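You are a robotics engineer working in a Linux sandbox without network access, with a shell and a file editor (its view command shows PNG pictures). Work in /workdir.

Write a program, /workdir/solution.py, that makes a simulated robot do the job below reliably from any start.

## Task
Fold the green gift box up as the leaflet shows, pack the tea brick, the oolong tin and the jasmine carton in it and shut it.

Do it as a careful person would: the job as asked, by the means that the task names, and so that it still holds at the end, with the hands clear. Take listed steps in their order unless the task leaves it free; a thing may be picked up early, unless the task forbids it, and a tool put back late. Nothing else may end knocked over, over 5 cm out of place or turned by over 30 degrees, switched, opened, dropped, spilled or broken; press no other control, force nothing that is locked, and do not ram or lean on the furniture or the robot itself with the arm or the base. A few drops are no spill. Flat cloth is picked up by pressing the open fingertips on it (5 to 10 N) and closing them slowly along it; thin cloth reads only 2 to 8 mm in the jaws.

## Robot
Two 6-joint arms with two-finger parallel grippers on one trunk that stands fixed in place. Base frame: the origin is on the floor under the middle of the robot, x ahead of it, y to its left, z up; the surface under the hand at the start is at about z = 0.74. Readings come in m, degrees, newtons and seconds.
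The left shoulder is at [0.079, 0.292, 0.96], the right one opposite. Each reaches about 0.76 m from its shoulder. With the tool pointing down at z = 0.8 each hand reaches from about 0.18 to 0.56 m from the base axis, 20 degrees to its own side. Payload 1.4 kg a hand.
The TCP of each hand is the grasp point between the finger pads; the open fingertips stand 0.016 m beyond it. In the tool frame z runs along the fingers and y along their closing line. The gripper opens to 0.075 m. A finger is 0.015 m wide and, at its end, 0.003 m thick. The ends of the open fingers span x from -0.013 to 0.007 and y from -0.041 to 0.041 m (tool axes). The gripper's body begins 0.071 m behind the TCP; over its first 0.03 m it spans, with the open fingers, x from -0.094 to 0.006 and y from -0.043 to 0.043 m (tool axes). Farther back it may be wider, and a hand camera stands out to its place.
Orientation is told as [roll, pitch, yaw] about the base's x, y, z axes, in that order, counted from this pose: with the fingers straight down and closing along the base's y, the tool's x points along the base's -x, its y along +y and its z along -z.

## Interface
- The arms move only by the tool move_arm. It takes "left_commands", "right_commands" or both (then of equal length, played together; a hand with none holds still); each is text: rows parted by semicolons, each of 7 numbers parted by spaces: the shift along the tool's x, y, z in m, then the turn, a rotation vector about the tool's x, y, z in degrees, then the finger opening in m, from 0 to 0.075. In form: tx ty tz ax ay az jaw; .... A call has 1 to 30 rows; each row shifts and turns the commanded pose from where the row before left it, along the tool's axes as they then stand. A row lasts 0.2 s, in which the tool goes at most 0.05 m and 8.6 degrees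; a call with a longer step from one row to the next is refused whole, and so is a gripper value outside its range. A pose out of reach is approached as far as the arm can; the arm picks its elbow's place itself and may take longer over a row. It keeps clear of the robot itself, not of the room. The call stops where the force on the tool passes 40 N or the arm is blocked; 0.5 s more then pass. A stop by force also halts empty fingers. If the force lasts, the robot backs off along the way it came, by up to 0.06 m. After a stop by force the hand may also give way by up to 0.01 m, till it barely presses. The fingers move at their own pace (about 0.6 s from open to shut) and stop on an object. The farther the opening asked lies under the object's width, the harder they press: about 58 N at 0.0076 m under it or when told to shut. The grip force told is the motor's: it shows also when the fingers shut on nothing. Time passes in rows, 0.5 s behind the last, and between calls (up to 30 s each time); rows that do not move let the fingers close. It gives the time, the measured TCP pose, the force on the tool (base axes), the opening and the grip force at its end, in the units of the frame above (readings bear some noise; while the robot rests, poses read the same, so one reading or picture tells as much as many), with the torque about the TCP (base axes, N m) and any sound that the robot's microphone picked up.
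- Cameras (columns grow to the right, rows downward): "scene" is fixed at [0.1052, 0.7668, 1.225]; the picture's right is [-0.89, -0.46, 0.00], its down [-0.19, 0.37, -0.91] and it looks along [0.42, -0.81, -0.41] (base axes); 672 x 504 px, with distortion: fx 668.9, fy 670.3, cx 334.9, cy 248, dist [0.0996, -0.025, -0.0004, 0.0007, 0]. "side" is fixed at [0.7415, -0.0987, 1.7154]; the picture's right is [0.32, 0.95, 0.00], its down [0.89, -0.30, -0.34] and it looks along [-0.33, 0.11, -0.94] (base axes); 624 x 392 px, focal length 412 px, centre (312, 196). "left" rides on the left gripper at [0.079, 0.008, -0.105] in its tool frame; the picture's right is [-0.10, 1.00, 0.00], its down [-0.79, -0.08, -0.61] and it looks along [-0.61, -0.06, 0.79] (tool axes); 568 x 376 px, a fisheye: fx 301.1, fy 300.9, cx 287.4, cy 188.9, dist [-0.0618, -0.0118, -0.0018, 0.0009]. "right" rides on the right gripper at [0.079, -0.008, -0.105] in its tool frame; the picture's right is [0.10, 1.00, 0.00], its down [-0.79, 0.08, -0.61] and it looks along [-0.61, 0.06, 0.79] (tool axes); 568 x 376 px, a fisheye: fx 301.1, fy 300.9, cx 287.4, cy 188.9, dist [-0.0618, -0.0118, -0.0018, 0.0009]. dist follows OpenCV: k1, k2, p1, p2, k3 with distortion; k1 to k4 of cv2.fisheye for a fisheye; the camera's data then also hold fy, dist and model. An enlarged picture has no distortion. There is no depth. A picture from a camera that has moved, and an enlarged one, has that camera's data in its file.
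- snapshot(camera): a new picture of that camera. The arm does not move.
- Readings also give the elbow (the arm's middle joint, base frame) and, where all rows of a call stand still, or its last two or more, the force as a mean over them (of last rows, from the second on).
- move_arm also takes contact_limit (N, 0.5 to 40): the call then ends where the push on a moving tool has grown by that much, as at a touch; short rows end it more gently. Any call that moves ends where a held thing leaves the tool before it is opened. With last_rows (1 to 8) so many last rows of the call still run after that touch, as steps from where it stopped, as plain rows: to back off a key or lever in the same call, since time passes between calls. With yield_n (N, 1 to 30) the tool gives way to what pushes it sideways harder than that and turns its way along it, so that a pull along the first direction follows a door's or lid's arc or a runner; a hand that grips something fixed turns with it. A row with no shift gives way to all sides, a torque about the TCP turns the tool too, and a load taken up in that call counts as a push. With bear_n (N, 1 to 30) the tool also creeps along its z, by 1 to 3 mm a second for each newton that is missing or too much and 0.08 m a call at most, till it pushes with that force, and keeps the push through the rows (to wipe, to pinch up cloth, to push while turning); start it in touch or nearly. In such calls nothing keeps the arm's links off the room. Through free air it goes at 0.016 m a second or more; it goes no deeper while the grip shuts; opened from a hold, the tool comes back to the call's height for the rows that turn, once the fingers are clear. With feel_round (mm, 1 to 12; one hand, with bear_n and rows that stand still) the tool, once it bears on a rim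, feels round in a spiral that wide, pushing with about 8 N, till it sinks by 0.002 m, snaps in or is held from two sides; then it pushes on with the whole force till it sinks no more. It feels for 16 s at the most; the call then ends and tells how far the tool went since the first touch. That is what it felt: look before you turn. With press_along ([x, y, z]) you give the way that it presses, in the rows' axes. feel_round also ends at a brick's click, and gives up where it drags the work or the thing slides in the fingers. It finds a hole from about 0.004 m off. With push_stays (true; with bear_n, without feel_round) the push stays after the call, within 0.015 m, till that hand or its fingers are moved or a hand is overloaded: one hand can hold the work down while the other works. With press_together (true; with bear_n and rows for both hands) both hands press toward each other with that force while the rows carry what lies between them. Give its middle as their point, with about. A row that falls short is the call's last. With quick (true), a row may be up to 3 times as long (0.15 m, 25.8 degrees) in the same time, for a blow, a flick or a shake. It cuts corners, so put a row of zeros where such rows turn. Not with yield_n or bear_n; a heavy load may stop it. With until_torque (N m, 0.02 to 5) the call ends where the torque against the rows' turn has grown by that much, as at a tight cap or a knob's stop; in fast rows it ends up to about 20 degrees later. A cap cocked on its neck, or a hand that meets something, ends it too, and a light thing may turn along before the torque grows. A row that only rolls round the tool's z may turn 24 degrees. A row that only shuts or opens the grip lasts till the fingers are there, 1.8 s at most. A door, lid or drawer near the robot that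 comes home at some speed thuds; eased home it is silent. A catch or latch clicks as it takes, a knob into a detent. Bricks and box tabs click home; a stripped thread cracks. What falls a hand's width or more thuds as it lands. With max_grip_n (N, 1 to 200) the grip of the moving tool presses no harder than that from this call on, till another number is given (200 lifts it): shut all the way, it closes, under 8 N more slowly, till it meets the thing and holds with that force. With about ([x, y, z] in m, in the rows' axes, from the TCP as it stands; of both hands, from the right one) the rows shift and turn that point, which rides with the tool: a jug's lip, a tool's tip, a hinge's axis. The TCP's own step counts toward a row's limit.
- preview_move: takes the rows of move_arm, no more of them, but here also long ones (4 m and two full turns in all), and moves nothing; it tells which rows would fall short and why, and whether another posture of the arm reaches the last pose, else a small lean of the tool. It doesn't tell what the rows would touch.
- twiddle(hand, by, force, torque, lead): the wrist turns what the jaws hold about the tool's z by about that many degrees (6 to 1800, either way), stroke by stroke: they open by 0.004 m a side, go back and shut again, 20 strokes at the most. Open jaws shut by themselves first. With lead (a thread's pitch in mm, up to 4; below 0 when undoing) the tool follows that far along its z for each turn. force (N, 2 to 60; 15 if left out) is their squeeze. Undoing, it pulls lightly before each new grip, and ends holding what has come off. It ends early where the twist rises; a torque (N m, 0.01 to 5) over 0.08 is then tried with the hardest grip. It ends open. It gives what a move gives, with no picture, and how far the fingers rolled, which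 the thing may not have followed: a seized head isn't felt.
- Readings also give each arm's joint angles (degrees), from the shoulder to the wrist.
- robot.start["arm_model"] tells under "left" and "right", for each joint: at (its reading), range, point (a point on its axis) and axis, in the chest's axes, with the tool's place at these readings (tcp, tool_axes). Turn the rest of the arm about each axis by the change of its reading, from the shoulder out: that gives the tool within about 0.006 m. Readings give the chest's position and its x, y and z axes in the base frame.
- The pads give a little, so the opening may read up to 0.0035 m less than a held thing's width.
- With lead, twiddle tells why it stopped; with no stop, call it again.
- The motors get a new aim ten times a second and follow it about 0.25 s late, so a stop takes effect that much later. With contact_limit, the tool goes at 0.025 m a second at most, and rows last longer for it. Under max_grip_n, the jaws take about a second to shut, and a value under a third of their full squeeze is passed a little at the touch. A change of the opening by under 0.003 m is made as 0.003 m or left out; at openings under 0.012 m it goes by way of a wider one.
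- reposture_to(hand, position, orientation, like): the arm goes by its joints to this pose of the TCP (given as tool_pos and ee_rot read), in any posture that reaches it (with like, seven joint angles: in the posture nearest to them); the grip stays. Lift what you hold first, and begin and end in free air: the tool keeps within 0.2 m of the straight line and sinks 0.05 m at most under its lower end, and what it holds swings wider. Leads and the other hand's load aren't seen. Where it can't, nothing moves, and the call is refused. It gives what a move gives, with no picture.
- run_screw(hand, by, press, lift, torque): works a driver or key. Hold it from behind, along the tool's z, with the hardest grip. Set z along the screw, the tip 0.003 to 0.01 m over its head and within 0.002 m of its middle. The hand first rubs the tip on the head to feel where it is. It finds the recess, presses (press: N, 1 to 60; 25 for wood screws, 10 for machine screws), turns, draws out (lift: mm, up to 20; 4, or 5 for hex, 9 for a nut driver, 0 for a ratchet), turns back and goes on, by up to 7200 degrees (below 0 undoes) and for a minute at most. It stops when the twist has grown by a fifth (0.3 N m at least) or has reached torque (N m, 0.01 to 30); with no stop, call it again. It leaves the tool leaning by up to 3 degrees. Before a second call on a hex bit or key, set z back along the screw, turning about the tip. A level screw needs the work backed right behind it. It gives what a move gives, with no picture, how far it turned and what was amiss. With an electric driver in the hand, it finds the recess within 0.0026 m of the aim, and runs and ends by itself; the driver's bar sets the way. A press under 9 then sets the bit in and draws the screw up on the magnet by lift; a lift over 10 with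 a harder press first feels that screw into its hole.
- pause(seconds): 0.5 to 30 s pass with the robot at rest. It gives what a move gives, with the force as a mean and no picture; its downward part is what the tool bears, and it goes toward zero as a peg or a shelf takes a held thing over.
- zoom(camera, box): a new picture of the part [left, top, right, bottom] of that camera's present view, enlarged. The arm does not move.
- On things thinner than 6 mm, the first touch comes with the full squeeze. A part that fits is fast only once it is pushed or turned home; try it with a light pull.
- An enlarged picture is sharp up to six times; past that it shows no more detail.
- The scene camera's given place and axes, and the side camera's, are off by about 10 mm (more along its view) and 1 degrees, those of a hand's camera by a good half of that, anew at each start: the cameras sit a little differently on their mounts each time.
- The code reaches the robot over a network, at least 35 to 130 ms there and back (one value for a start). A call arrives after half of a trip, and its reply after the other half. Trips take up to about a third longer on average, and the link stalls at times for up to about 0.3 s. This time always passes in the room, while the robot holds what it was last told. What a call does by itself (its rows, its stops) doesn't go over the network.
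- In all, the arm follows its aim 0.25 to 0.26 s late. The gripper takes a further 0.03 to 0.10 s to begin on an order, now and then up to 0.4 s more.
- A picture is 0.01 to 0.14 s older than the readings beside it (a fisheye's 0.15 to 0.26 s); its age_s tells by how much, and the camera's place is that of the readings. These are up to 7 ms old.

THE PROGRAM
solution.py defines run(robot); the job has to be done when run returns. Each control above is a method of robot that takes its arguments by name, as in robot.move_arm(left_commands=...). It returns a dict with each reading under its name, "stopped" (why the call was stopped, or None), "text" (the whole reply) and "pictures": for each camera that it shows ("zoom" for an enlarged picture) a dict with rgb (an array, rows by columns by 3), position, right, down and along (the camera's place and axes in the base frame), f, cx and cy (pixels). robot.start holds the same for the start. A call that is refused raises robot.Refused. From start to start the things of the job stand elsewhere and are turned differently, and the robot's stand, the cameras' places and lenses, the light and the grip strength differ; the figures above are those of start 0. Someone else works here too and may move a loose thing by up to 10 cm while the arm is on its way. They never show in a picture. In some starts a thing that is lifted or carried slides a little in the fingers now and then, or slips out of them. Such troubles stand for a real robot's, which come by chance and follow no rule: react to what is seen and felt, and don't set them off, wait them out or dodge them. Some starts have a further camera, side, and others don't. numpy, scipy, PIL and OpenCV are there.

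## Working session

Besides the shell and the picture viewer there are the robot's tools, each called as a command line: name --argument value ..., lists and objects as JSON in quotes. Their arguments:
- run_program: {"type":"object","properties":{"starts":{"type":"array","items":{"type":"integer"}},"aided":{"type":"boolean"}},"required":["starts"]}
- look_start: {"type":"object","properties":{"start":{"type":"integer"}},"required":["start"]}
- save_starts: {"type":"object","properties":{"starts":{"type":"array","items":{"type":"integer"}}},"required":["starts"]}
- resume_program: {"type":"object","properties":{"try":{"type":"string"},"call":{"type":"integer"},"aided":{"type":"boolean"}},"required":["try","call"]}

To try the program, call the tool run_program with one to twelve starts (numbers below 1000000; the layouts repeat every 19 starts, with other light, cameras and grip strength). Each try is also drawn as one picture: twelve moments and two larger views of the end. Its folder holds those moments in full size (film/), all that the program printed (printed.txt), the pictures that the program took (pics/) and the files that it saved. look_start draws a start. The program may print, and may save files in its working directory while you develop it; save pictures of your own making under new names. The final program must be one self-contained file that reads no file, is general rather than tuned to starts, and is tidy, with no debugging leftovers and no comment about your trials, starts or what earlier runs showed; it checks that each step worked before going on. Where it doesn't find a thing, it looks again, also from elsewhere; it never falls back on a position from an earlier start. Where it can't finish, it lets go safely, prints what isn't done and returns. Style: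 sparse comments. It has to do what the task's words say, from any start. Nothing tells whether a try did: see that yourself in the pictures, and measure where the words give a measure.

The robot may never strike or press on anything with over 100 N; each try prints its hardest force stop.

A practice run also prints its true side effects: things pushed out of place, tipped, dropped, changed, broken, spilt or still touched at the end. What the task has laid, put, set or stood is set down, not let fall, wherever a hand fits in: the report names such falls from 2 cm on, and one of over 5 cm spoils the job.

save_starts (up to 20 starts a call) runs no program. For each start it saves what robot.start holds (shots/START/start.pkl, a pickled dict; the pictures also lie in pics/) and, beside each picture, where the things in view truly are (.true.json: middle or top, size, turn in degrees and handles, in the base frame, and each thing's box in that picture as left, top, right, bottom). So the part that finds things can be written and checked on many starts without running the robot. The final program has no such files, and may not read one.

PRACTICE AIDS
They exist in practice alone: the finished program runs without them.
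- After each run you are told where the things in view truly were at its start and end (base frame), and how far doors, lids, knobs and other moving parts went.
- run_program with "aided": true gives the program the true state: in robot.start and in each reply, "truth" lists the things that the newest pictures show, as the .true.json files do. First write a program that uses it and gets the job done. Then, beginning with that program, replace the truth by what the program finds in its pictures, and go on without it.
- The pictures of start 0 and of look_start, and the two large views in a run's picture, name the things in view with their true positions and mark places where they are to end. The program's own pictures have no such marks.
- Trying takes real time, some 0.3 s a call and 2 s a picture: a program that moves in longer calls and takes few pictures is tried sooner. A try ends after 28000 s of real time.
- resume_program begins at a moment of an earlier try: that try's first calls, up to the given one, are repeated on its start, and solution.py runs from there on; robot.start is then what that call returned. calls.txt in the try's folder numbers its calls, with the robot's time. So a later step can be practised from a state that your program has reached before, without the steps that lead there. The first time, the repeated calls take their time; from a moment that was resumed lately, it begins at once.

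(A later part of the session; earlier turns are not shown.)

```bash
cd /workdir/dev; cat s40_rig.py s60_job.py s65_look.py dbg.py xlib.py; ls ../runs/081_start69 ../runs/081_start70
```

```text
STIFFNESS = np.array([80., 80., 80., 10., 10., 10.])
TIP = np.array([0, 0, 0.016])
CAMERA = np.array([0.079, 0, -0.105])
OPEN = 0.075
FINGER_BALLS = np.array([(0, 2, 10, 8), (-8, 3, -4, 16), (-28, 5, -14, 16), (-50, 8, -28, 18), (-10, 8, -32, 20), (-78, 10, -42, 20)]) / 1000
HAND_BALLS = np.array([(x, y, -68, 26) for x in (-14, -44, -76) for y in (-22, 22)]
                      + [(-44, 0, -110, 36), (-44, 0, -165, 60), (30, 0, -118, 12), (55, 0, -118, 12), (87, 0, -116, 21)]) / 1000


class Way:
    """A waypoint: the tool's point `at` is at p with the attitude R and pushes with `force`."""

    def __init__(self, R, p, force=(0, 0, 0), jaw=None, at=TIP):
        self.at, self.force, self.jaw = np.asarray(at, float), np.asarray(force, float), jaw
        self.pose = pose(R, p - R @ self.at)


class Arm:
    def __init__(self, name, start):
        self.name, self.side = name, 1 if name == LEFT else -1
        self.chain = Chain(start['arm_model'][name], np.array(start['chest position']))
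        self.offset, self.mount = np.zeros(6), np.zeros(6)
        self.read(start)
        self.goal, self.target, self.jaw, self.lost = self.q, self.q, self.width, False

    def read(self, reply):
        get = lambda key: np.array(reply[f'{self.name}_{key}'])
        R = Rotation.from_euler('xyz', get('ee_rot'), degrees=True).as_matrix() @ DOWN
        self.q = self.chain.ik(pose(R, get('tool_pos')), np.radians(get('joint angles')[Chain.MOVING]))[0]
        self.width = float(get('grip_width'))

    @property
    def pose(self):
        return self.chain.fk(self.q + self.offset)

    def place(self, at=TIP):
        return apply(self.pose, at)

    def solve(self, M, seed=None):
        """Joint readings for the true tool pose M, leaning a little at a joint's end; None if it is out of reach."""
        limits = self.chain.limits + self.offset[:, None] + (0.035, -0.035)
        q = self.chain.ik(M, (self.target if seed is None else seed) + self.offset, limits)[0]
        q, metres, radians = self.chain.ik(M, q, limits, 0.02)
        return q - self.offset if metres < 1e-3 and radians < 0.25 else None

    def lead(self, q, force, at):
        """How far the soft joints must be told beyond q to push with this force."""
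        M, J, _ = self.chain.full(q)
        return J.T @ np.r_[force, np.cross(M[:3, :3] @ at, force)] / STIFFNESS

    def commands(self, rows):
        """The text for move_arm that leads from the first of these (joints, jaw) through the rest."""
        poses = [self.chain.fk(q) for q, _ in rows]
        steps = [untwist(inv(a) @ b) for a, b in zip(poses, poses[1:])]
        return ';'.join(' '.join(f'{v:.6f}' for v in (*d[:3], *np.degrees(d[3:]), np.clip(jaw, 0, OPEN)))
                        for d, (_, jaw) in zip(steps, rows[1:]))

    def spheres(self, q):
        """Middles and radii of balls that enclose the hand and the forearm."""
        M, _, joints = self.chain.full(q + self.offset)
        balls = np.r_[HAND_BALLS, FINGER_BALLS + (0, self.jaw / 2, 0, 0), FINGER_BALLS * (1, -1, 1, 1) - (0, self.jaw / 2, 0, 0)]
        forearm = np.linspace(joints[3], joints[2], 6)
        return np.r_[apply(M, balls[:, :3]), forearm], np.r_[balls[:, 3], np.full(6, 0.045)]

    def levers(self, at):
        M, J, _ = self.chain.full(self.q)
        return J[:3].T + np.cross(J[3:].T, M[:3, :3] @ at)

    def give(self, direction, at):
        """How far the point `at` gives way for each newton along this direction."""
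        return ((self.levers(at) @ direction) ** 2 / STIFFNESS).sum()

    def push(self, at=TIP):
        """The force with which the point `at` pushes, from how far the joints trail their command."""
        weight = 1 / np.array([.5, .5, .5, .08, .08, .08])
        return np.linalg.lstsq(self.levers(at) * weight[:, None], STIFFNESS * (self.goal - self.q) * weight, rcond=None)[0]


class Rig:
    """Moves both soft arms by their joints."""

    def __init__(self, robot):
        self.robot = robot
        self.arms = {name: Arm(name, robot.start) for name in (LEFT, RIGHT)}
        self.clicks, self.carrying, self.swaying = 0, False, False

    def call(self, control, **args):
        try:
            reply = getattr(self.robot, control)(**args)
        except self.robot.Refused as refusal:
            raise Hitch(f'{control} was refused: {refusal}') from refusal
        if 'left_tool_pos' in reply:
            for arm in self.arms.values():
                arm.read(reply)
        self.clicks += reply['text'].count('click')
        self.swaying = control == 'move_arm'
        return reply

    def go(self, ways, **options):
        """ways: for each hand a Way or a list of them; the lists are played side by side."""
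        paths = {}
        for hand, way in ways.items():
            arm, paths[hand] = self.arms[hand], []
            q, jaw = arm.target, arm.jaw
            for w in way if isinstance(way, list) else [way]:
                q, jaw = arm.solve(w.pose, q), jaw if w.jaw is None else w.jaw
                if q is None:
                    raise Hitch(f'the {hand} hand cannot reach a pose that it needs')
                paths[hand].append((q + arm.lead(q, w.force, w.at), jaw))
            arm.target = q
        if not self.play(paths, **options):
            raise Hitch('a move was stopped')

    def play(self, paths, step=0.03, turn=7., hold=0, **options):
        """Plays lists of (joints, jaw); tells whether the arms were told all of it."""
        rows = {hand: [(self.arms[hand].goal, self.arms[hand].jaw)] for hand in paths}
        for i in range(max(map(len, paths.values()))):
            ends, count = {hand: path[min(i, len(path) - 1)] for hand, path in paths.items()}, 1
            for hand, (q, _) in ends.items():
                along = [self.arms[hand].chain.fk(x) for x in np.linspace(rows[hand][-1][0], q, 7)]
                for a, b in zip(along, along[1:]):
                    d = untwist(inv(a) @ b) * 6
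                    count = max(count, np.linalg.norm(d[:3]) / step, np.degrees(np.linalg.norm(d[3:])) / turn)
            for hand, (q, jaw) in ends.items():
                rows[hand] += [(x, jaw) for x in np.linspace(rows[hand][-1][0], q, int(np.ceil(count)) + 1)[1:]]
        for hand in rows:
            rows[hand] += rows[hand][-1:] * hold
        for first in range(0, len(rows[hand]) - 1, 30):
            parts = {hand: rows[hand][first:first + 31] for hand in rows}
            reply = self.call('move_arm', **{f'{hand}_commands': self.arms[hand].commands(part) for hand, part in parts.items()}, **options)
            for hand, part in parts.items():
                self.arms[hand].goal, self.arms[hand].jaw = part[-1]
            if 'left the tool' in (reply['stopped'] or '') and not self.carrying:
                row = first + int(re.search(r'row (\d+)', reply['stopped'])[1])
                rest = {hand: rows[hand][row:] if hand in rows else [(arm.goal, arm.jaw)] for hand, arm in self.arms.items()}
                for arm in self.arms.values():
                    arm.goal = arm.q
                return self.play(rest, step=step, turn=turn, **options)
            short = [hand for hand in self.arms if reply['stopped'] or f'{hand} hand out of reach' in reply['text']]
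            for hand in short:
                arm = self.arms[hand]
                arm.goal, arm.target, arm.lost = arm.q, arm.q, True
            if short:
                return False
        return True

    def jaws(self, hand, opening, **options):
        return self.play({hand: [(self.arms[hand].goal, opening)]}, **options)

    def settle(self, *hands):
        """Takes up what friction has left between free hands and their targets."""
        arms = [self.arms[hand] for hand in hands]
        return self.play({a.name: [(a.goal + np.clip(a.target - a.q, -0.015, 0.015), a.jaw)] for a in arms})


FURNITURE = np.array([(x, y, z) for y in np.arange(-0.41, 0.42, 0.02) for x, z in ((0.15, 0.85), (0.15, 0.875), (0.15, 0.9), (0.12, 0.9))])
LOOKOUTS = np.array([(0.25, 0.27, TABLE + 0.345), (0.33, 0.25, TABLE + 0.36)])


class Job(Rig):
    def __init__(self, robot):
        super().__init__(robot)
        self.box, self.angles = np.eye(4), dict.fromkeys(NAMES, 0.)

    def obstacles(self, hand):
        """Points on the box, the table, the robot's trunk and the other arm."""
        other = self.arms[LEFT if hand == RIGHT else RIGHT]
        middles, radii = other.spheres(other.q)
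        shell = middles[:, None] + radii[:, None, None] * np.r_[np.eye(3), -np.eye(3)]
        return cKDTree(np.r_[apply(self.box, box_points(self.angles)), shell.reshape(-1, 3), FURNITURE])

    def clearance(self, hand, q, obstacles):
        middles, radii = self.arms[hand].spheres(q)
        return (np.minimum(obstacles.query(middles)[0], middles[:, 2] - TABLE - 0.02) - radii).min()

    def ease(self, hand, *ways):
        """How easily the hand gets there: the least of its joints' slack and its room, as a share of enough."""
        arm, least = self.arms[hand], 1
        for way in ways:
            q = arm.solve(way.pose, arm.chain.rest)
            if q is None:
                return -1
            middles, radii = arm.spheres(q)
            room = (cKDTree(FURNITURE).query(middles)[0] - radii).min()
            least = min(np.abs(q[:, None] - arm.chain.limits).min() / 0.15, room / 0.03, least)
        return least

    def route(self, hand, way):
        """Joint poses that lead to the waypoint, over the box if the straight way is not clear."""
        arm, obstacles, best = self.arms[hand], self.obstacles(hand), (-1, None)

        def detours(M):
            x, y, _ = apply(M, TIP)
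            lifted, high = pose(p=(0, 0, 0.07)) @ M, Way(rot(Y, -35) @ DOWN, (np.clip(x, 0.34, 0.45), y, TABLE + 0.27)).pose
            return [], [lifted], [high], [lifted, high]

        for rise in detours(arm.pose):
            for fall in detours(way.pose):
                stops = [arm.q]
                for M in rise + fall[::-1] + [way.pose]:
                    stops.append(arm.solve(M, stops[-1]))
                    if stops[-1] is None:
                        break
                else:
                    gaps = [self.clearance(hand, q, obstacles) for a, b in zip(stops, stops[1:]) for q in np.linspace(a, b, 9)]
                    gap = min(min(gaps) - min(gaps[0], gaps[-1], 0.02), 0) - 0.0005 * len(stops)
                    best = max(best, (gap, stops[1:]), key=lambda option: option[0])
                    if gap > -0.0025:
                        return best[1]
        return best[1]

    def travel(self, ways):
        """Moves free hands to their waypoints, one after the other."""
        for hand, way in ways.items():
            arm = self.arms[hand]
            for _ in range(3):
                stops, lost = self.route(hand, way), arm.lost
                if stops is None:
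                    raise Hitch(f'the {hand} hand cannot reach a pose that it needs')
                if lost:
                    arm.goal = arm.q
                arm.target, arm.lost = stops[-1], False
                path = [(q, arm.jaw) for q in stops[:-1]] + [(stops[-1], arm.jaw if way.jaw is None else way.jaw)]
                if self.play({hand: path}, step=0.04, turn=8):
                    if lost:
                        arm.goal = arm.q
                        self.play({hand: path[-1:]})
                    break
            else:
                raise Hitch(f'the way of the {hand} hand is blocked')

    def lookout(self, hand, eye=LOOKOUTS[0]):
        """Where the hand stands aside and its camera overlooks the work."""
        eye = eye * (1, self.arms[hand].side, 1)
        return Way(attitude((0.385, 0, TABLE + 0.05) - eye, -X) @ rot(Y, 18), eye, jaw=OPEN, at=CAMERA)

    def parked(self, hand, eye=LOOKOUTS[0]):
        arm = self.arms[hand]
        return np.linalg.norm((arm.pose - self.lookout(hand, eye).pose)[:3, 3]) < 0.02 and arm.jaw == OPEN and not arm.lost

    def park(self, *hands, eye=LOOKOUTS[0]):
        for hand in sorted(hands or self.arms, key=lambda hand: -self.arms[hand].place()[2]):
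            if not self.parked(hand, eye):
                try:
                    self.travel({hand: self.lookout(hand, eye)})
                except Hitch:
                    self.withdraw()
                    self.travel({hand: self.lookout(hand, eye)})

    def withdraw(self):
        """Takes the load off both hands, lets go of the card and draws the fingers back along themselves."""
        busy = [arm for arm in self.arms.values() if arm.place()[2] < TABLE + 0.22]
        for arm in busy:
            self.play({arm.name: [(arm.q, arm.width + 0.02 * (0.0012 < arm.width < 0.05))]}, hold=2, max_grip_n=200)
        for arm in busy:
            back = arm.chain.ik(pose(p=0.025 * Z) @ arm.chain.fk(arm.q) @ pose(p=-0.06 * Z), arm.q)[0]
            self.play({arm.name: [(back, arm.jaw)]}, step=0.015)
            arm.target = back


VIEWPOINTS = [(20, 35, -5, .27), (60, 15, 0, .24), (125, 0, -15, .27), (80, -15, 0, .25), (40, -10, 20, .26),
              (-25, 0, 15, .28), (0, 10, 15, .24), (110, 15, -30, .33), (60, 30, -20, .3), (45, 25, -20, .35)]


class Watcher(Job):
    def __init__(self, robot):
        super().__init__(robot)
        self.calibration, self.sights = Calibration(self), {}
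        self.items, self.hoped, self.close_views = {}, {}, []
        self.loose = {name for name in RANGES if name[0] not in ('outer', 'top', 'inner', 'wing')}

    def shoot(self, camera):
        """A new view from this camera, taken at rest."""
        if self.swaying:
            self.call('pause', seconds=0.8)
        picture = Picture(self.call('snapshot', camera=camera)['pictures'][camera])
        if camera not in self.arms:
            return View(picture, picture.pose)
        arm = self.arms[camera]
        mount = inv(arm.chain.fk(arm.q)) @ picture.pose @ twist(arm.mount)
        sight = self.sights[camera] if camera in self.sights and self.parked(camera) else np.eye(4)
        return View(picture, arm.pose @ mount @ sight, mount)

    def enlarge(self, camera, view, points):
        """That part of the camera's latest view which shows these points."""
        uv, size = view.project(points), np.array([view.picture.w, view.picture.h])
        low = np.clip(uv.min(0) - 14, 0, size - 40)
        high = np.clip(uv.max(0) + 14, low + 40, size)
        picture = Picture(self.call('zoom', camera=camera, box=[*map(float, (*low, *high))])['pictures']['zoom'])
        return View(picture, view.camera, view.mount, view.tint)

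    def view_flat(self, hand, view):
        """Adds a view of the flat blank to the calibration, if the outline can be fitted."""
        camera, best = inv(self.box) @ view.camera, (None, None, 0)
        for nudge in ((0, 0), (.08, 0), (-.08, 0), (0, .08), (0, -.08)):
            fit = fit_flat(view, fit_flat(view, camera @ twist(np.r_[0, 0, 0, nudge, 0]))[0], (8, 5, 3, 3))
            best = max(best, fit, key=lambda f: f[2])
< truncated lines 298-308 >
...iews else [self.shoot('scene')]
            self.calibration.moved(find_blank([*views.values(), *others])[0])
            if sum(self.view_flat(hand, view) for hand, view in views.items()):
                return
        raise GiveUp('the flat blank was not found')

    def viewpoint(self, hand, target, yaw, lean, pitch, distance):
        """The tool pose from which the hand's camera looks at the target."""
        side = self.arms[hand].side
        R = rot(X, -lean * side) @ rot(Y, pitch) @ rot(Z, -yaw * side) @ DOWN
        return Way(R, target - R @ (-0.61, 0, 0.79) * distance, at=CAMERA)

    def tour(self, hand, count):
        arm, obstacles, done = self.arms[hand], self.obstacles(hand), 0
        for view in VIEWPOINTS:
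            ways = [self.viewpoint(hand, apply(self.box, CENTROID) + pull * arm.side * Y, *view) for pull in (0, 0.06, 0.12)]
            ways = [way for way in ways if (q := arm.solve(way.pose)) is not None and self.clearance(hand, q, obstacles) > 0.025]
            if ways and done < count:
                with suppress(Hitch):
                    self.go({hand: ways[0]}, step=0.04, turn=8)
                    done += self.view_flat(hand, self.shoot(hand))
        self.park(hand)

    def calibrate(self, count):
        """Each hand views the flat blank from several sides; the views are dropped if it has not lain still."""
        views = self.calibration.views
        for _ in range(3):
            first = len(views)
            for hand in self.arms:
                self.tour(hand, count)
            last, before = len(views), self.box
            self.locate_blank()
            if close_to(self.box, before, 0.012, 3):
                return
            del views[first:last]
            self.calibration.solve()

    def take_sights(self):
        """Measures on the flat blank how each camera is off at its lookout."""
        self.park()
        points = apply(self.box, box_points(self.angles))
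        views = [self.enlarge(hand, self.shoot(hand), points) for hand in self.arms]
        fit = BoxFit(views, self.box, self.angles, ())
        fit.refine((20, 12, 8, 5, 3, 3), (1e-5, 1e-5), cameras=(0.01, 0.03))
        if fit.agreement > 0.6:
            self.sights = {hand: inv(view.camera) @ camera for hand, view, camera in zip(self.arms, views, fit.cameras)}

    def expect(self, angles):
        """Notes where the next moves should leave these creases."""
        self.hoped.update(angles)
        self.loose |= set(angles)

    def fix(self, angles):
        """Notes creases that can no longer move."""
        self.angles.update(angles)
        self.loose -= set(angles)

    def look(self):
        """Finds the box and its creases' angles; where the model fits badly it looks again, with all creases free."""
        hoped, changed = {**self.angles, **self.hoped}, [name for name in NAMES if name in self.hoped]
        midway = {name: (self.angles[name] + hoped[name]) / 2 for name in NAMES}
        states, results = [hoped, self.angles, midway] if changed else [hoped], []
        for eye, loose in ((LOOKOUTS[0], self.loose), (LOOKOUTS[0], RANGES), (LOOKOUTS[1], RANGES)):
            self.park(eye=eye)
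            wide = [self.shoot(hand) for hand in self.arms]
            guess = search_pose(wide, self.box, hoped)
            points = np.concatenate([apply(box, box_points(state)) for box in (self.box, guess) for state in states])
            views, fits = [self.enlarge(hand, view, points) for hand, view in zip(self.arms, wide)], []
            for state in states:
                guess = search_pose(wide, self.box, state) if fits else guess
                fits.append(BoxFit(views, self.box, state, loose).solve(changed, guess))
                if fits[-1].agreement > 0.8:
                    break
            results.append(max(fits, key=lambda fit: fit.rate(fit.box)))
            if results[-1].agreement > 0.68:
                break
        best = max(results, key=lambda fit: fit.agreement - 0.002 * len(fit.loose))
        if best.agreement < 0.3:
            raise GiveUp('the box was lost from view')
        self.box, self.close_views, self.hoped = best.box, best.views, {}
        self.angles.update(best.angles)

    def note_item(self, name, view, near, reach):
        """Notes the item's place if this view shows it within reach of the point."""
        score, found, sides = max(((*match_item(view, name, near, reach, sides), sides) for sides in (0, 1)), key=lambda m: m[0])
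        if score < 0.62:
            return False
        found = match_item(view, name, found[:3, 3], 0.006, sides, 0.001, yaw_of(found) + np.arange(-6, 7, 1.5))[1]
        if not dot_shows(view, name, found):
            return False
        self.items[name] = max((found, found @ pose(rot(Z, 180))), key=lambda M: M[:3, 1] @ self.items.get(name, M)[:3, 1])
        return True

    def spot_item(self, hand, name):
        return self.note_item(name, self.shoot(hand), self.items[name][:3, 3], 0.12)

    def outlooks(self):
        """Moves the hands from one place to the next and names the cameras worth asking there."""
        self.park()
        yield LEFT, RIGHT
        for y, x, pitch in ((0.38, 0.3, 0), (0.38, 0.48, 0), (0.14, 0.3, 0), (0.14, 0.48, 0), (0.38, 0.28, 25), (0.14, 0.28, 25)):
            for hand, arm in self.arms.items():
                with suppress(Hitch):
                    self.travel({hand: Way(rot(Y, pitch) @ DOWN, (x, y * arm.side, TABLE + 0.25 - 0.004 * pitch), jaw=OPEN)})
                    yield [hand]
                    self.park(hand)
        yield ['scene']

    def find_items(self, names):
        """Searches the whole table, and enlarges what may be an item before believing it."""
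        missing = list(names)
        for cameras in self.outlooks():
            views = {camera: self.shoot(camera) for camera in cameras}
            for name in list(missing):
                leads = [(*match_item(view, name, tile, 0.1, name != 'tea brick', 0.004, range(0, 360, 15)), camera)
                         for camera, view in views.items() for tile in TILES]
                leads.sort(key=lambda lead: 0.3 * np.linalg.norm((views[lead[2]].camera - lead[1])[:3, 3]) - lead[0])
                for score, lead, camera in leads[:3]:
                    around = apply(lead, [(x, y, 0.01) for x in (-0.06, 0.06) for y in (-0.06, 0.06)])
                    if score > 0.45 and self.note_item(name, self.enlarge(camera, views[camera], around), lead[:3, 3], 0.03):
                        missing.remove(name)
                        break
            if not missing:
                return
        raise GiveUp(f'the {missing[0]} was not found')


import pickle, time
np.set_printoptions(suppress=True, precision=4, linewidth=200)
CEN={'back wall':(0,.083),'front wall':(0,-.083),'left outer wall':(-.1225,0),'right outer wall':(.1225,0),'left wall top':(-.1548,0),'right wall top':(.1548,0),'left inner wall':(-.1866,0),'right inner wall':(.1866,0),'lid':(0,.1645),'left front ear':(-.1137,-.0817),'right front ear':(.1137,-.0817),'left back ear':(-.1137,.0817),'right back ear':(.1137,.0817)}
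TN={'front wall':'front','back wall':'back','lid':'lid','tuck flap':'tuck'}
for w,s in (('left',-1),('right',1)):
    for a,b in (('front ear','front ear'),('back ear','back ear'),('outer wall','outer'),('wall top','top'),('inner wall','inner'),('lid wing','wing')): TN[w+' '+a]=(b,s)
def short(n): return n if isinstance(n,str) else 'LR'[n[1]>0]+{'front ear':'fe','back ear':'be'}.get(n[0],n[0][:3])
def fm(v,k='%.1f'): return ' '.join(k%x for x in np.ravel(v))
TOP=[c for c in (globals().get(n) for n in ('Job','Folder','Packer','Closer','Task')) if c][-1]
KEEP=['tr','fix0','angles','items','middle','hoped','loose','sights','clicks']
FITS=[];_solve=BoxFit.solve
def _s(f,*a): FITS.append(f);return _solve(f,*a)
BoxFit.solve=_s
class Dbg(TOP):
    def __init__(s,robot):
        s.n=0;s.trace=[];s.log=[];s.tr={};s.live={};s.sides=['side'];super().__init__(robot);s.absorb(robot.start)
    def absorb(s,r):
        if r.get('truth'):
            s.live={t['name'].replace('green gift box ',''):t for t in r['truth']};s.tr.update(s.live)
    def call(s,control,**a):
        r=super().call(control,**a);s.n+=1;s.absorb(r)
        s.log.append(dict(n=s.n,control=control,args=a,reply={k:v for k,v in r.items() if k!='pictures'},box=s.box.copy(),extra={k:__import__('copy').deepcopy(getattr(s,k)) for k in KEEP if hasattr(s,k)},arms={h:dict(q=x.q,goal=x.goal,target=x.target,offset=x.offset,mount=x.mount,jaw=x.jaw,width=x.width) for h,x in s.arms.items()}))
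        x=[l for l in r['text'].split('\n') if l.strip() and not l.startswith(('left_','right_','chest','clock')) and 'joints allow' not in l and 'stops so far' not in l]
        x=[l for l in x if not l.startswith('heard')]+re.findall(r'heard: ([a-z, ]*?)(?=clock|$)',r['text'],re.M)
        x=[l for l in x if 'force on the tool passed' not in l and 'left the tool' not in l or s.carrying]
        if x and 'leant' in x[0]:
            s.leant=getattr(s,'leant',-9);x=x if s.n>s.leant+3 else x[1:];s.leant=s.n
        if x and control=='move_arm': print('#%d'%s.n,*[l[:130] for l in x],end='; ')
        return r
    def play(s,paths,**k):
        ok=super().play(paths,**k);f=__import__('sys')._getframe(1)
        while f.f_code.co_name in ('go','jaws','settle','<lambda>','sweep','travel'): f=f.f_back
        s.trace.append('#%d %s:%d '%(s.n,f.f_code.co_name,f.f_lineno)+' '.join('%s %s f %s g%.0f'%(h[0],fm(1e3*apply(inv(s.box),s.arms[h].place()),'%.0f'),fm(s.arms[h].push()@s.box[:3,:3],'%.0f'),1e3*s.arms[h].width) for h in paths)+('' if ok else ' STOP')+' | '+s.state())
        return ok
    def look(s):
        t=time.process_time();n=s.n;s.fits=[];super().look();s.log[-1]['looked']=dict(box=s.box,angles=dict(s.angles));ag=max(f.agreement for f in FITS[-3:]);FITS.clear();o=['#%d'%s.n]
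        if np.abs(s.box-getattr(s,'Told',0)).max()>.015: o+=[fm(s.box[:2,3]*1e3,'%.0f'),'%.0f'%yaw_of(s.box)];s.Told=s.box
        o+=[s.changes()]+['ag%.2f'%ag]*int(ag<.8)+['AGAIN']*(sum(e['control']=='zoom' for e in s.log if e['n']>n)>2)
        if s.tr:
            T=s.true_box();A=s.true_angles()
            if not hasattr(s,'fix0'): s.fix0=s.box[:3,3]-T[:3,3];o+=['fix',fm(s.fix0*1e3,'%.0f')]
            e=np.r_[(s.box[:2,3]-T[:2,3]-s.fix0[:2])*1e3,wrap(yaw_of(s.box)-yaw_of(T))]
            if np.abs(e).max()>3: o+=['ERR',fm(e)]
            o+=['%s!%.0f/%.0f'%(short(k),s.angles[k],v) for k,v in A.items() if abs(s.angles[k]-v)>(12 if k[0] in('top','inner') else 8 if k[0] in('front ear','back ear') else 4)]
        print(*[x for x in o if x],end='; ')
    def note_item(s,name,view,near,reach):
        ok=super().note_item(name,view,near,reach)
        if not ok and reach>.1: print('#%d UNSEEN %s %.2f'%(s.n,name[:3],match_item(view,name,near,reach,0)[0]),end='; ')
        return ok
    def find_items(s,names):
        n=s.n;super().find_items(names);print('#%d found(%d)'%(s.n,s.n-n),*[x[:3]+(' '+fm(1e3*(s.items[x][:2,3]-s.tr[x]['centre'][:2]),'%.0f') if x in s.tr else '') for x in names],end='; ')
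    def carry(s,name,turn,pitch,deliver): print('#%d take %s %d/%d'%(s.n,name[:3],turn,pitch),end='; ');return super().carry(name,turn,pitch,deliver)
    def pack_item(s,name):
        super().pack_item(name);M=inv(s.box)@s.items[name];print('in',fm(M[:2,3]*1e3,'%.0f'),end='; ')
    def changes(s):
        if not hasattr(s,'told'): s.told={}
        o=[(n,v) for n,v in s.angles.items() if abs(v-s.told.get(n,0))>2.5];s.told.update(o);return ' '.join('%s=%.0f'%(short(n),v) for n,v in o)
    def withdraw(s):
        e=__import__('sys').exc_info()[1];print('HITCH #%d'%s.n,e,e and [(f.name,f.lineno) for f in __import__('traceback').extract_tb(e.__traceback__)][2:-1]);super().withdraw()
    def place_blank(s):
        super().place_blank();print('sights',*['%.0f/%.1f'%(np.linalg.norm(M[:3,3])*1e3,np.degrees(np.linalg.norm(rotvec(M[:3,:3])))) for M in s.sights.values()])
    def true_box(s):
        b=s.tr['green gift box'];return flat_pose(*b['centre'][:2],b['yaw'])
    def true_angles(s): return {TN[n]:t['now'] for n,t in s.tr.items() if n in TN}
    def state(s):
        o='';b=s.live.get('green gift box')
        if b:
            d=apply(inv(s.box),b['centre']+getattr(s,'fix0',np.zeros(3)))-[0,0,HALF];y=wrap(b['yaw']-yaw_of(s.box))
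            if np.abs(d).max()>0.0015 or abs(y)>1 or b['tilt']>0: o='BOX %s y%.0f t%.0f '%(fm(d*1e3,'%.0f'),y,b['tilt'])
        return o+' '.join('%s=%.0f'%(short(TN[n]),t['now']) for n,t in sorted(s.live.items()) if n in TN and abs(t['now'])>1.5)
    def show(s,h,tag='',at=TIP):
        print(tag,'#%d'%s.n,h[0],fm(1e3*apply(inv(s.box),s.arms[h].place(at)),'%.0f'),'| f',fm(s.arms[h].push(at)@s.box[:3,:3],'%.0f'),'g%.0f'%(1e3*s.arms[h].width),s.state())
    def peek(s,c,p=(0,0,0.03),w=0.35):
        if not hasattr(s,'cams'): s.cams={}
        cam=s.cams.get(c) or s.call('snapshot',camera=c)['pictures'][c];s.cams[c]=cam
        d=apply(s.box,p)-cam['position'];u=cam['cx']+cam['f']*(d@cam['right'])/(d@cam['along']);v=cam['cy']+cam['f']*(d@cam['down'])/(d@cam['along'])
        H,W=cam['rgb'].shape[:2];w=w*cam['f']/(d@cam['along']);h=w*H/W
        u=np.clip(u,w/2,W-w/2);v=np.clip(v,h/2,H-h/2)
        return s.call('zoom',camera=c,box=[float(x) for x in (u-w/2,v-h/2,u+w/2,v+h/2)])
    def save(s): open('trace.txt','w').write('\n'.join(s.trace)+'\n');pickle.dump(dict(log=s.log,model=s.robot.start.get('arm_model')),open('log.pkl','wb'))
RESUME=None
class Proxy:
    def __init__(s,r,start): s._r=r;s.start=start
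    def __getattr__(s,k): return getattr(s._r,k)
def run(robot):
    if RESUME: robot=Proxy(robot,{**RESUME['reply'],**robot.start,'arm_model':RESUME['model'],'chest position':[0,0,0.96]})
    b=Dbg(robot)
    if RESUME:
        b.absorb(RESUME['reply']);b.absorb(robot._r.start);e=RESUME['e'];b.n=e['n'];b.box=e['box'];b.__dict__.update({k:v for k,v in e.get('extra',{}).items() if k!='tr'});b.tr={**e.get('extra',{}).get('tr',{}),**b.tr}
        for h,a in b.arms.items(): a.__dict__.update({k:v for k,v in e['arms'][h].items() if k not in ('q','width')})
    try: main(b)
    except (GiveUp,Hitch) as e: print('GIVEUP',e,[(f.name,f.lineno) for f in __import__('traceback').extract_tb(e.__traceback__)][1:])
    finally: b.save()
def titem(b,n):
    t=b.tr[n];return flat_pose(*(np.array(t['centre'])+getattr(b,'fix',np.zeros(3)))[:2],t['yaw'])
def items(b):
    for n in ('tea brick','oolong tin','jasmine carton'):
        t=b.tr[n];print(n,fm(t['centre'],'%.3f'),t['yaw'],'tilt',t['tilt'],'in box',fm(1e3*apply(inv(b.true_box()),t['centre']),'%.0f'))
def items(b):
    for n in ('tea brick','oolong tin','jasmine carton'):
        if n in b.tr: t=b.tr[n];print(n[:3],'tilt',t['tilt'],'in box',fm(1e3*apply(inv(b.true_box()),t['centre']),'%.0f'),end='; ')
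../runs/081_start69:
calls.txt
film
film.png
pics
printed.txt
solution.py

../runs/081_start70:
calls.txt
film
film.png
pics
printed.txt
solution.py
```

run_program --starts '[72,73,74,76,77,78,79,80,81,82,83,84]'

```text
start 72: the program ran to its end; ended at 1134 s after 643 calls; force stops 0; side effects: none; picture: runs/082_start72/film.png
truly, at the start (base frame, m): green gift box middle [0.35, -0.077, 0.741], turned -64.0 degrees; tea brick middle [0.38, 0.293, 0.75], turned -161.0 degrees; green gift box inside top [0.353, -0.076, 0.743], turned -64.0 degrees; oolong tin middle [0.498, 0.216, 0.751], turned -68.0 degrees; jasmine carton middle [0.279, -0.487, 0.751], turned -74.0 degrees; green gift box right front ear middle [0.326, -0.215, 0.741], turned to -0.0 degrees (shut 90.0, open 0.0); green gift box left wall top middle [0.283, 0.062, 0.741], turned to 0.0 degrees (shut 90.0, open 0.0); green gift box left inner wall middle [0.269, 0.091, 0.741], turned to 0.0 degrees (shut 90.0, open 0.0); green gift box left back ear middle [0.374, 0.06, 0.741], turned to 0.0 degrees (shut 90.0, open 0.0); green gift box left outer wall middle [0.297, 0.033, 0.741], turned to -0.0 degrees (shut 90.0, open 0.0); green gift box right outer wall middle [0.403, -0.188, 0.741], turned to -0.0 degrees (shut 90.0, open 0.0); green gift box right wall top middle [0.417, -0.217, 0.741], turned to 0.0 degrees (shut 90.0, open 0.0); green gift box right inner wall middle [0.431, -0.245, 0.741], turned to 0.0 degrees (shut 90.0, open 0.0); green gift box front wall middle [0.275, -0.113, 0.741], turned to 0.0 degrees (shut 90.0, open 0.0); green gift box left lid wing middle [0.454, 0.087, 0.741], turned to 0.0 degrees (shut 90.0, open 0.0); green gift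 box left front ear middle [0.227, -0.01, 0.741], turned to -0.0 degrees (shut 90.0, open 0.0)
truly, at the end (base frame, m): green gift box middle [0.376, -0.004, 0.741], turned -90.0 degrees; tea brick middle [0.387, 0.046, 0.753], turned -100.0 degrees; green gift box inside top [0.38, -0.004, 0.743], turned -90.0 degrees; jasmine carton middle [0.377, -0.047, 0.754], turned -88.0 degrees; green gift box right wall top middle [0.375, -0.094, 0.8], turned to 81.9 degrees (shut 90.0, open 0.0); green gift box left wall top middle [0.376, 0.086, 0.799], turned to 94.9 degrees (shut 90.0, open 0.0); green gift box right front ear middle [0.345, -0.094, 0.769], turned to 89.5 degrees (shut 90.0, open 0.0); green gift box right outer wall middle [0.375, -0.098, 0.771], turned to 89.6 degrees (shut 90.0, open 0.0); green gift box right lid wing middle [0.376, -0.084, 0.776], turned to 94.8 degrees (shut 90.0, open 0.0); green gift box right inner wall middle [0.375, -0.091, 0.772], turned to 97.3 degrees (shut 90.0, open 0.0); green gift box left outer wall middle [0.376, 0.089, 0.771], turned to 89.6 degrees (shut 90.0, open 0.0); green gift box left front ear middle [0.345, 0.086, 0.769], turned to 89.5 degrees (shut 90.0, open 0.0); green gift box left lid wing middle [0.377, 0.077, 0.776], turned to 92.1 degrees (shut 90.0, open 0.0); green gift box left inner wall middle [0.376, 0.083, 0.77], turned to 85.2 degrees (shut 90.0, open 0.0); green gift box left back ear middle [0.406, 0.086, 0.769], turned to 89.5 degrees (shut 90.0, open 0.0); green gift box lid middle [0.376, -0.004, 0.797], turned to 91.5 degrees (shut 90.0, open 0.0)
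truly, parts that move: green gift box right front ear turns from 90 (shut) to 0 (open) degrees: -0 at the start, -26.7 to 144.9 on the way, 89.5 at the end; green gift box left wall top turns from 90 (shut) to 0 (open) degrees: 0 at the start, -0.1 to 98.3 on the way, 94.9 at the end; green gift box left inner wall turns from 90 (shut) to 0 (open) degrees: 0 at the start, -0.1 to 109.4 on the way, 85.2 at the end; green gift box left back ear turns from 90 (shut) to 0 (open) degrees: 0 at the start, -35.7 to 150 on the way, 89.5 at the end; green gift box left outer wall turns from 90 (shut) to 0 (open) degrees: -0 at the start, -0 to 90.5 on the way, 89.6 at the end; green gift box right outer wall turns from 90 (shut) to 0 (open) degrees: -0 at the start, -0 to 90.5 on the way, 89.6 at the end; green gift box right wall top turns from 90 (shut) to 0 (open) degrees: 0 at the start, -0.1 to 97.8 on the way, 81.9 at the end; green gift box right inner wall turns from 90 (shut) to 0 (open) degrees: 0 at the start, 0 to 110.1 on the way, 97.3 at the end
The box is folded, packed and shut.

start 73: the program ran to its end; ended at 1131 s after 658 calls; force stops 0; side effects: none; picture: runs/082_start73/film.png
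truly, at the start (base frame, m): green gift box middle [0.438, 0.034, 0.741], turned -65.0 degrees; tea brick middle [0.368, 0.323, 0.75], turned -80.0 degrees; green gift box inside top [0.441, 0.036, 0.743], turned -65.0 degrees; oolong tin middle [0.623, 0.285, 0.751], turned -4.0 degrees; jasmine carton middle [0.481, -0.369, 0.751], turned 85.0 degrees; green gift box right front ear middle [0.411, -0.103, 0.741], turned to -0.0 degrees (shut 90.0, open 0.0); green gift box front wall middle [0.363, 0.0, 0.741], turned to 0.0 degrees (shut 90.0, open 0.0); green gift box left inner wall middle [0.36, 0.204, 0.741], turned to 0.0 degrees (shut 90.0, open 0.0); green gift box left wall top middle [0.373, 0.175, 0.741], turned to 0.0 degrees (shut 90.0, open 0.0); green gift box left outer wall middle [0.386, 0.146, 0.741], turned to -0.0 degrees (shut 90.0, open 0.0); green gift box left front ear middle [0.316, 0.103, 0.741], turned to -0.0 degrees (shut 90.0, open 0.0); green gift box right outer wall middle [0.489, -0.077, 0.741], turned to -0.0 degrees (shut 90.0, open 0.0); green gift box left back ear middle [0.464, 0.172, 0.741], turned to 0.0 degrees (shut 90.0, open 0.0); green gift box right wall top middle [0.503, -0.106, 0.741], turned to 0.0 degrees (shut 90.0, open 0.0); green gift box right inner wall middle [0.516, -0.135, 0.741], turned to 0.0 degrees (shut 90.0, open 0.0); green gift box left lid wing middle [0.544, 0.197, 0.741], turned to 0.0 degrees (shut 90.0, open 0.0)
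truly, at the end (base frame, m): green gift box middle [0.37, -0.003, 0.741], turned -86.0 degrees; green gift box inside top [0.374, -0.003, 0.743], turned -86.0 degrees; oolong tin middle [0.375, 0.006, 0.754], turned 87.0 degrees; jasmine carton middle [0.38, -0.047, 0.754], turned 95.0 degrees; green gift box right wall top middle [0.376, -0.093, 0.8], turned to 82.4 degrees (shut 90.0, open 0.0); green gift box left wall top middle [0.363, 0.087, 0.799], turned to 94.9 degrees (shut 90.0, open 0.0); green gift box right front ear middle [0.345, -0.095, 0.769], turned to 89.5 degrees (shut 90.0, open 0.0); green gift box right lid wing middle [0.376, -0.084, 0.776], turned to 91.9 degrees (shut 90.0, open 0.0); green gift box right outer wall middle [0.376, -0.097, 0.771], turned to 89.6 degrees (shut 90.0, open 0.0); green gift box right inner wall middle [0.376, -0.089, 0.772], turned to 96.8 degrees (shut 90.0, open 0.0); green gift box left outer wall middle [0.363, 0.09, 0.771], turned to 89.6 degrees (shut 90.0, open 0.0); green gift box left lid wing middle [0.365, 0.079, 0.776], turned to 88.9 degrees (shut 90.0, open 0.0); green gift box right back ear middle [0.406, -0.091, 0.769], turned to 89.5 degrees (shut 90.0, open 0.0); green gift box left front ear middle [0.333, 0.084, 0.769], turned to 89.5 degrees (shut 90.0, open 0.0); green gift box left inner wall middle [0.363, 0.083, 0.77], turned to 85.2 degrees (shut 90.0, open 0.0); green gift box left back ear middle [0.393, 0.089, 0.769], turned to 89.5 degrees (shut 90.0, open 0.0)
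truly, parts that move: green gift box right front ear turns from 90 (shut) to 0 (open) degrees: -0 at the start, -29.5 to 145 on the way, 89.5 at the end; green gift box front wall turns from 90 (shut) to 0 (open) degrees: 0 at the start, 0 to 149 on the way, 89.3 at the end; green gift box left inner wall turns from 90 (shut) to 0 (open) degrees: 0 at the start, 0 to 107.4 on the way, 85.2 at the end; green gift box left wall top turns from 90 (shut) to 0 (open) degrees: 0 at the start, -0.1 to 98.7 on the way, 94.9 at the end; green gift box left outer wall turns from 90 (shut) to 0 (open) degrees: -0 at the start, -0 to 90.5 on the way, 89.6 at the end; green gift box left front ear turns from 90 (shut) to 0 (open) degrees: -0 at the start, -29.5 to 153.1 on the way, 89.5 at the end; green gift box right outer wall turns from 90 (shut) to 0 (open) degrees: -0 at the start, -0 to 90.5 on the way, 89.6 at the end; green gift box left back ear turns from 90 (shut) to 0 (open) degrees: 0 at the start, -38.3 to 147.1 on the way, 89.5 at the end
The box is folded, packed and shut.

start 74: the program ran to its end; ended at 1148 s after 644 calls; force stops 1, the hardest at 40 N; side effects: none; picture: runs/082_start74/film.png
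truly, at the start (base frame, m): green gift box middle [0.358, 0.034, 0.741], turned -125.0 degrees; tea brick middle [0.282, 0.348, 0.75], turned -100.0 degrees; green gift box inside top [0.362, 0.031, 0.743], turned -125.0 degrees; oolong tin middle [0.38, 0.381, 0.751], turned 112.0 degrees; jasmine carton middle [0.331, -0.223, 0.751], turned -103.0 degrees; green gift box right outer wall middle [0.287, -0.066, 0.741], turned to -0.0 degrees (shut 90.0, open 0.0); green gift box right front ear middle [0.226, -0.012, 0.741], turned to -0.0 degrees (shut 90.0, open 0.0); green gift box right wall top middle [0.269, -0.093, 0.741], turned to 0.0 degrees (shut 90.0, open 0.0); green gift box right inner wall middle [0.25, -0.118, 0.741], turned to 0.0 degrees (shut 90.0, open 0.0); green gift box front wall middle [0.291, 0.082, 0.741], turned to 0.0 degrees (shut 90.0, open 0.0); green gift box right back ear middle [0.359, -0.106, 0.741], turned to 0.0 degrees (shut 90.0, open 0.0); green gift box back wall middle [0.426, -0.015, 0.741], turned to -0.0 degrees (shut 90.0, open 0.0); green gift box left front ear middle [0.358, 0.174, 0.741], turned to -0.0 degrees (shut 90.0, open 0.0); green gift box right lid wing middle [0.433, -0.146, 0.741], turned to 0.0 degrees (shut 90.0, open 0.0); green gift box left outer wall middle [0.429, 0.133, 0.741], turned to -0.0 degrees (shut 90.0, open 0.0); green gift box left wall top middle [0.448, 0.16, 0.741], turned to 0.0 degrees (shut 90.0, open 0.0)
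truly, at the end (base frame, m): green gift box middle [0.374, -0.003, 0.742], turned -85.0 degrees; tea brick middle [0.379, 0.049, 0.753], turned -93.0 degrees; green gift box inside top [0.378, -0.003, 0.743], turned -85.0 degrees; oolong tin middle [0.378, 0.003, 0.754], turned 93.0 degrees; jasmine carton middle [0.386, -0.047, 0.754], turned -84.0 degrees; green gift box left wall top middle [0.366, 0.087, 0.799], turned to 95.0 degrees (shut 90.0, open 0.0); green gift box right wall top middle [0.382, -0.093, 0.8], turned to 89.2 degrees (shut 90.0, open 0.0); green gift box left outer wall middle [0.365, 0.09, 0.771], turned to 89.6 degrees (shut 90.0, open 0.0); green gift box left lid wing middle [0.367, 0.078, 0.776], turned to 91.1 degrees (shut 90.0, open 0.0); green gift box right front ear middle [0.351, -0.096, 0.769], turned to 89.5 degrees (shut 90.0, open 0.0); green gift box left front ear middle [0.335, 0.084, 0.769], turned to 89.5 degrees (shut 90.0, open 0.0); green gift box left inner wall middle [0.366, 0.083, 0.77], turned to 85.2 degrees (shut 90.0, open 0.0); green gift box right outer wall middle [0.382, -0.096, 0.771], turned to 89.5 degrees (shut 90.0, open 0.0); green gift box right lid wing middle [0.382, -0.084, 0.776], turned to 92.3 degrees (shut 90.0, open 0.0); green gift box left back ear middle [0.395, 0.089, 0.769], turned to 89.5 degrees (shut 90.0, open 0.0); green gift box right inner wall middle [0.381, -0.089, 0.771], turned to 90.1 degrees (shut 90.0, open 0.0)
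truly, parts that move: green gift box right outer wall turns from 90 (shut) to 0 (open) degrees: -0 at the start, -0 to 90.4 on the way, 89.5 at the end; green gift box right front ear turns from 90 (shut) to 0 (open) degrees: -0 at the start, -28.5 to 148.2 on the way, 89.5 at the end; green gift box right wall top turns from 90 (shut) to 0 (open) degrees: 0 at the start, 0 to 99.1 on the way, 89.2 at the end; green gift box right inner wall turns from 90 (shut) to 0 (open) degrees: 0 at the start, 0 to 107.8 on the way, 90.1 at the end; green gift box front wall turns from 90 (shut) to 0 (open) degrees: 0 at the start, 0 to 148.7 on the way, 89.2 at the end; green gift box right back ear turns from 90 (shut) to 0 (open) degrees: 0 at the start, -51.4 to 150.3 on the way, 89.5 at the end; green gift box back wall turns from 90 (shut) to 0 (open) degrees: -0 at the start, -0 to 152.8 on the way, 91.2 at the end; green gift box left front ear turns from 90 (shut) to 0 (open) degrees: -0 at the start, -28.5 to 150.6 on the way, 89.5 at the end
The box is folded, packed and shut.

start 76: the program ran to its end; ended at 1061 s after 619 calls; force stops 0; side effects: none; picture: runs/082_start76/film.png
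truly, at the start (base frame, m): green gift box middle [0.4, 0.003, 0.741], turned -146.0 degrees; tea brick middle [0.49, 0.307, 0.75], turned 99.0 degrees; green gift box inside top [0.403, 0.0, 0.743], turned -146.0 degrees; oolong tin middle [0.44, 0.22, 0.751], turned -76.0 degrees; jasmine carton middle [0.355, -0.276, 0.751], turned 75.0 degrees; green gift box right outer wall middle [0.299, -0.065, 0.741], turned to -0.0 degrees (shut 90.0, open 0.0); green gift box right back ear middle [0.352, -0.128, 0.741], turned to 0.0 degrees (shut 90.0, open 0.0); green gift box right wall top middle [0.272, -0.083, 0.741], turned to -0.0 degrees (shut 90.0, open 0.0); green gift box right inner wall middle [0.246, -0.101, 0.741], turned to -0.0 degrees (shut 90.0, open 0.0); green gift box right front ear middle [0.26, 0.007, 0.741], turned to -0.0 degrees (shut 90.0, open 0.0); green gift box right lid wing middle [0.407, -0.191, 0.741], turned to 0.0 degrees (shut 90.0, open 0.0); green gift box back wall middle [0.447, -0.066, 0.741], turned to -0.0 degrees (shut 90.0, open 0.0); green gift box front wall middle [0.354, 0.072, 0.741], turned to 0.0 degrees (shut 90.0, open 0.0); green gift box lid middle [0.493, -0.133, 0.741], turned to -0.0 degrees (shut 90.0, open 0.0); green gift box tuck flap middle [0.536, -0.197, 0.741], turned to -0.0 degrees (shut 90.0, open 0.0); green gift box left back ear middle [0.54, -0.001, 0.741], turned to 0.0 degrees (shut 90.0, open 0.0)
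truly, at the end (base frame, m): green gift box middle [0.376, -0.001, 0.742], turned -87.0 degrees; tea brick middle [0.384, 0.052, 0.753], turned 84.0 degrees; green gift box inside top [0.38, -0.001, 0.743], turned -87.0 degrees; oolong tin middle [0.384, 0.009, 0.754], turned -93.0 degrees; green gift box right wall top middle [0.38, -0.091, 0.8], turned to 81.4 degrees (shut 90.0, open 0.0); green gift box left wall top middle [0.371, 0.089, 0.799], turned to 95.0 degrees (shut 90.0, open 0.0); green gift box right front ear middle [0.349, -0.092, 0.769], turned to 89.5 degrees (shut 90.0, open 0.0); green gift box right outer wall middle [0.38, -0.094, 0.771], turned to 89.6 degrees (shut 90.0, open 0.0); green gift box right lid wing middle [0.38, -0.08, 0.776], turned to 96.4 degrees (shut 90.0, open 0.0); green gift box right inner wall middle [0.379, -0.087, 0.772], turned to 97.9 degrees (shut 90.0, open 0.0); green gift box left outer wall middle [0.371, 0.093, 0.771], turned to 89.6 degrees (shut 90.0, open 0.0); green gift box left lid wing middle [0.373, 0.081, 0.776], turned to 90.1 degrees (shut 90.0, open 0.0); green gift box left front ear middle [0.341, 0.088, 0.769], turned to 89.5 degrees (shut 90.0, open 0.0); green gift box left inner wall middle [0.372, 0.086, 0.77], turned to 85.2 degrees (shut 90.0, open 0.0); green gift box right back ear middle [0.409, -0.09, 0.769], turned to 89.5 degrees (shut 90.0, open 0.0); green gift box left back ear middle [0.401, 0.091, 0.769], turned to 89.5 degrees (shut 90.0, open 0.0)
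truly, parts that move: green gift box right outer wall turns from 90 (shut) to 0 (open) degrees: -0 at the start, -0 to 90.5 on the way, 89.6 at the end; green gift box right back ear turns from 90 (shut) to 0 (open) degrees: 0 at the start, -46.9 to 154.1 on the way, 89.5 at the end; green gift box right wall top turns from 90 (shut) to 0 (open) degrees: -0 at the start, -0 to 99.2 on the way, 81.4 at the end; green gift box right inner wall turns from 90 (shut) to 0 (open) degrees: -0 at the start, -0 to 99.9 on the way, 97.9 at the end; green gift box right front ear turns from 90 (shut) to 0 (open) degrees: -0 at the start, -28.1 to 145.5 on the way, 89.5 at the end; green gift box right lid wing turns from 90 (shut) to 0 (open) degrees: 0 at the start, 0 to 164 on the way, 96.4 at the end; green gift box back wall turns from 90 (shut) to 0 (open) degrees: -0 at the start, -0 to 151.6 on the way, 91 at the end; green gift box front wall turns from 90 (shut) to 0 (open) degrees: 0 at the start, 0 to 148.6 on the way, 89.3 at the end
The box is folded, packed and shut.

start 77: the program ran to its end; ended at 1098 s after 629 calls; force stops 0; side effects: none; picture: runs/082_start77/film.png
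truly, at the start (base frame, m): green gift box middle [0.416, -0.169, 0.741], turned 175.0 degrees; tea brick middle [0.422, 0.198, 0.75], turned -94.0 degrees; green gift box inside top [0.415, -0.173, 0.743], turned 175.0 degrees; oolong tin middle [0.396, 0.279, 0.751], turned -149.0 degrees; jasmine carton middle [0.462, -0.5, 0.751], turned 97.0 degrees; green gift box back wall middle [0.409, -0.252, 0.741], turned to -0.0 degrees (shut 90.0, open 0.0); green gift box right back ear middle [0.296, -0.241, 0.741], turned to 0.0 degrees (shut 90.0, open 0.0); green gift box right lid wing middle [0.299, -0.325, 0.741], turned to 0.0 degrees (shut 90.0, open 0.0); green gift box lid middle [0.402, -0.333, 0.741], turned to -0.0 degrees (shut 90.0, open 0.0); green gift box right outer wall middle [0.294, -0.159, 0.741], turned to -0.0 degrees (shut 90.0, open 0.0); green gift box right wall top middle [0.261, -0.156, 0.741], turned to 0.0 degrees (shut 90.0, open 0.0); green gift box tuck flap middle [0.395, -0.41, 0.741], turned to -0.0 degrees (shut 90.0, open 0.0); green gift box right inner wall middle [0.23, -0.153, 0.741], turned to 0.0 degrees (shut 90.0, open 0.0); green gift box left back ear middle [0.522, -0.26, 0.741], turned to 0.0 degrees (shut 90.0, open 0.0); green gift box left lid wing middle [0.505, -0.342, 0.741], turned to 0.0 degrees (shut 90.0, open 0.0); green gift box front wall middle [0.423, -0.087, 0.741], turned to 0.0 degrees (shut 90.0, open 0.0)
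truly, at the end (base frame, m): green gift box middle [0.37, -0.002, 0.741], turned -87.0 degrees; tea brick middle [0.379, 0.048, 0.753], turned -95.0 degrees; green gift box inside top [0.374, -0.002, 0.743], turned -87.0 degrees; oolong tin middle [0.38, 0.007, 0.754], turned -94.0 degrees; jasmine carton middle [0.375, -0.045, 0.754], turned 93.0 degrees; green gift box right wall top middle [0.374, -0.092, 0.8], turned to 80.9 degrees (shut 90.0, open 0.0); green gift box left wall top middle [0.366, 0.088, 0.799], turned to 94.9 degrees (shut 90.0, open 0.0); green gift box right front ear middle [0.343, -0.093, 0.769], turned to 89.5 degrees (shut 90.0, open 0.0); green gift box right outer wall middle [0.374, -0.095, 0.771], turned to 89.6 degrees (shut 90.0, open 0.0); green gift box right lid wing middle [0.374, -0.081, 0.776], turned to 96.6 degrees (shut 90.0, open 0.0); green gift box right inner wall middle [0.374, -0.088, 0.772], turned to 98.3 degrees (shut 90.0, open 0.0); green gift box left outer wall middle [0.366, 0.092, 0.771], turned to 89.6 degrees (shut 90.0, open 0.0); green gift box left lid wing middle [0.367, 0.081, 0.776], turned to 87.9 degrees (shut 90.0, open 0.0); green gift box left front ear middle [0.335, 0.087, 0.769], turned to 89.5 degrees (shut 90.0, open 0.0); green gift box left inner wall middle [0.366, 0.085, 0.77], turned to 85.3 degrees (shut 90.0, open 0.0); green gift box right back ear middle [0.404, -0.09, 0.769], turned to 89.5 degrees (shut 90.0, open 0.0)
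truly, parts that move: green gift box back wall turns from 90 (shut) to 0 (open) degrees: -0 at the start, -0 to 149.3 on the way, 91 at the end; green gift box right back ear turns from 90 (shut) to 0 (open) degrees: 0 at the start, -38 to 150.8 on the way, 89.5 at the end; green gift box right lid wing turns from 90 (shut) to 0 (open) degrees: 0 at the start, 0 to 163 on the way, 96.6 at the end; green gift box lid turns from 90 (shut) to 0 (open) degrees: -0 at the start, -36.2 to 91.5 on the way, 91.5 at the end; green gift box right outer wall turns from 90 (shut) to 0 (open) degrees: -0 at the start, -0 to 90.5 on the way, 89.6 at the end; green gift box right wall top turns from 90 (shut) to 0 (open) degrees: 0 at the start, 0 to 98.9 on the way, 80.9 at the end; green gift box tuck flap turns from 90 (shut) to 0 (open) degrees: -0 at the start, -0 to 119.3 on the way, 88.1 at the end; green gift box right inner wall turns from 90 (shut) to 0 (open) degrees: 0 at the start, 0 to 108.7 on the way, 98.3 at the end
The box is folded, packed and shut.

start 78: the program ran to its end; ended at 1095 s after 626 calls; force stops 0; side effects: none; picture: runs/082_start78/film.png
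truly, at the start (base frame, m): green gift box middle [0.314, 0.013, 0.741], turned -115.0 degrees; tea brick middle [0.266, 0.403, 0.75], turned 121.0 degrees; green gift box inside top [0.318, 0.011, 0.743], turned -115.0 degrees; oolong tin middle [0.302, 0.262, 0.751], turned 94.0 degrees; jasmine carton middle [0.434, -0.25, 0.751], turned -176.0 degrees; green gift box right back ear middle [0.339, -0.125, 0.741], turned to 0.0 degrees (shut 90.0, open 0.0); green gift box right outer wall middle [0.262, -0.098, 0.741], turned to -0.0 degrees (shut 90.0, open 0.0); green gift box back wall middle [0.389, -0.023, 0.741], turned to -0.0 degrees (shut 90.0, open 0.0); green gift box right wall top middle [0.248, -0.127, 0.741], turned to 0.0 degrees (shut 90.0, open 0.0); green gift box left inner wall middle [0.394, 0.182, 0.741], turned to 0.0 degrees (shut 90.0, open 0.0); green gift box right inner wall middle [0.234, -0.156, 0.741], turned to 0.0 degrees (shut 90.0, open 0.0); green gift box right lid wing middle [0.419, -0.151, 0.741], turned to 0.0 degrees (shut 90.0, open 0.0); green gift box left wall top middle [0.38, 0.153, 0.741], turned to 0.0 degrees (shut 90.0, open 0.0); green gift box right front ear middle [0.192, -0.055, 0.741], turned to -0.0 degrees (shut 90.0, open 0.0); green gift box left front ear middle [0.289, 0.151, 0.741], turned to -0.0 degrees (shut 90.0, open 0.0); green gift box lid middle [0.463, -0.057, 0.741], turned to -0.0 degrees (shut 90.0, open 0.0)
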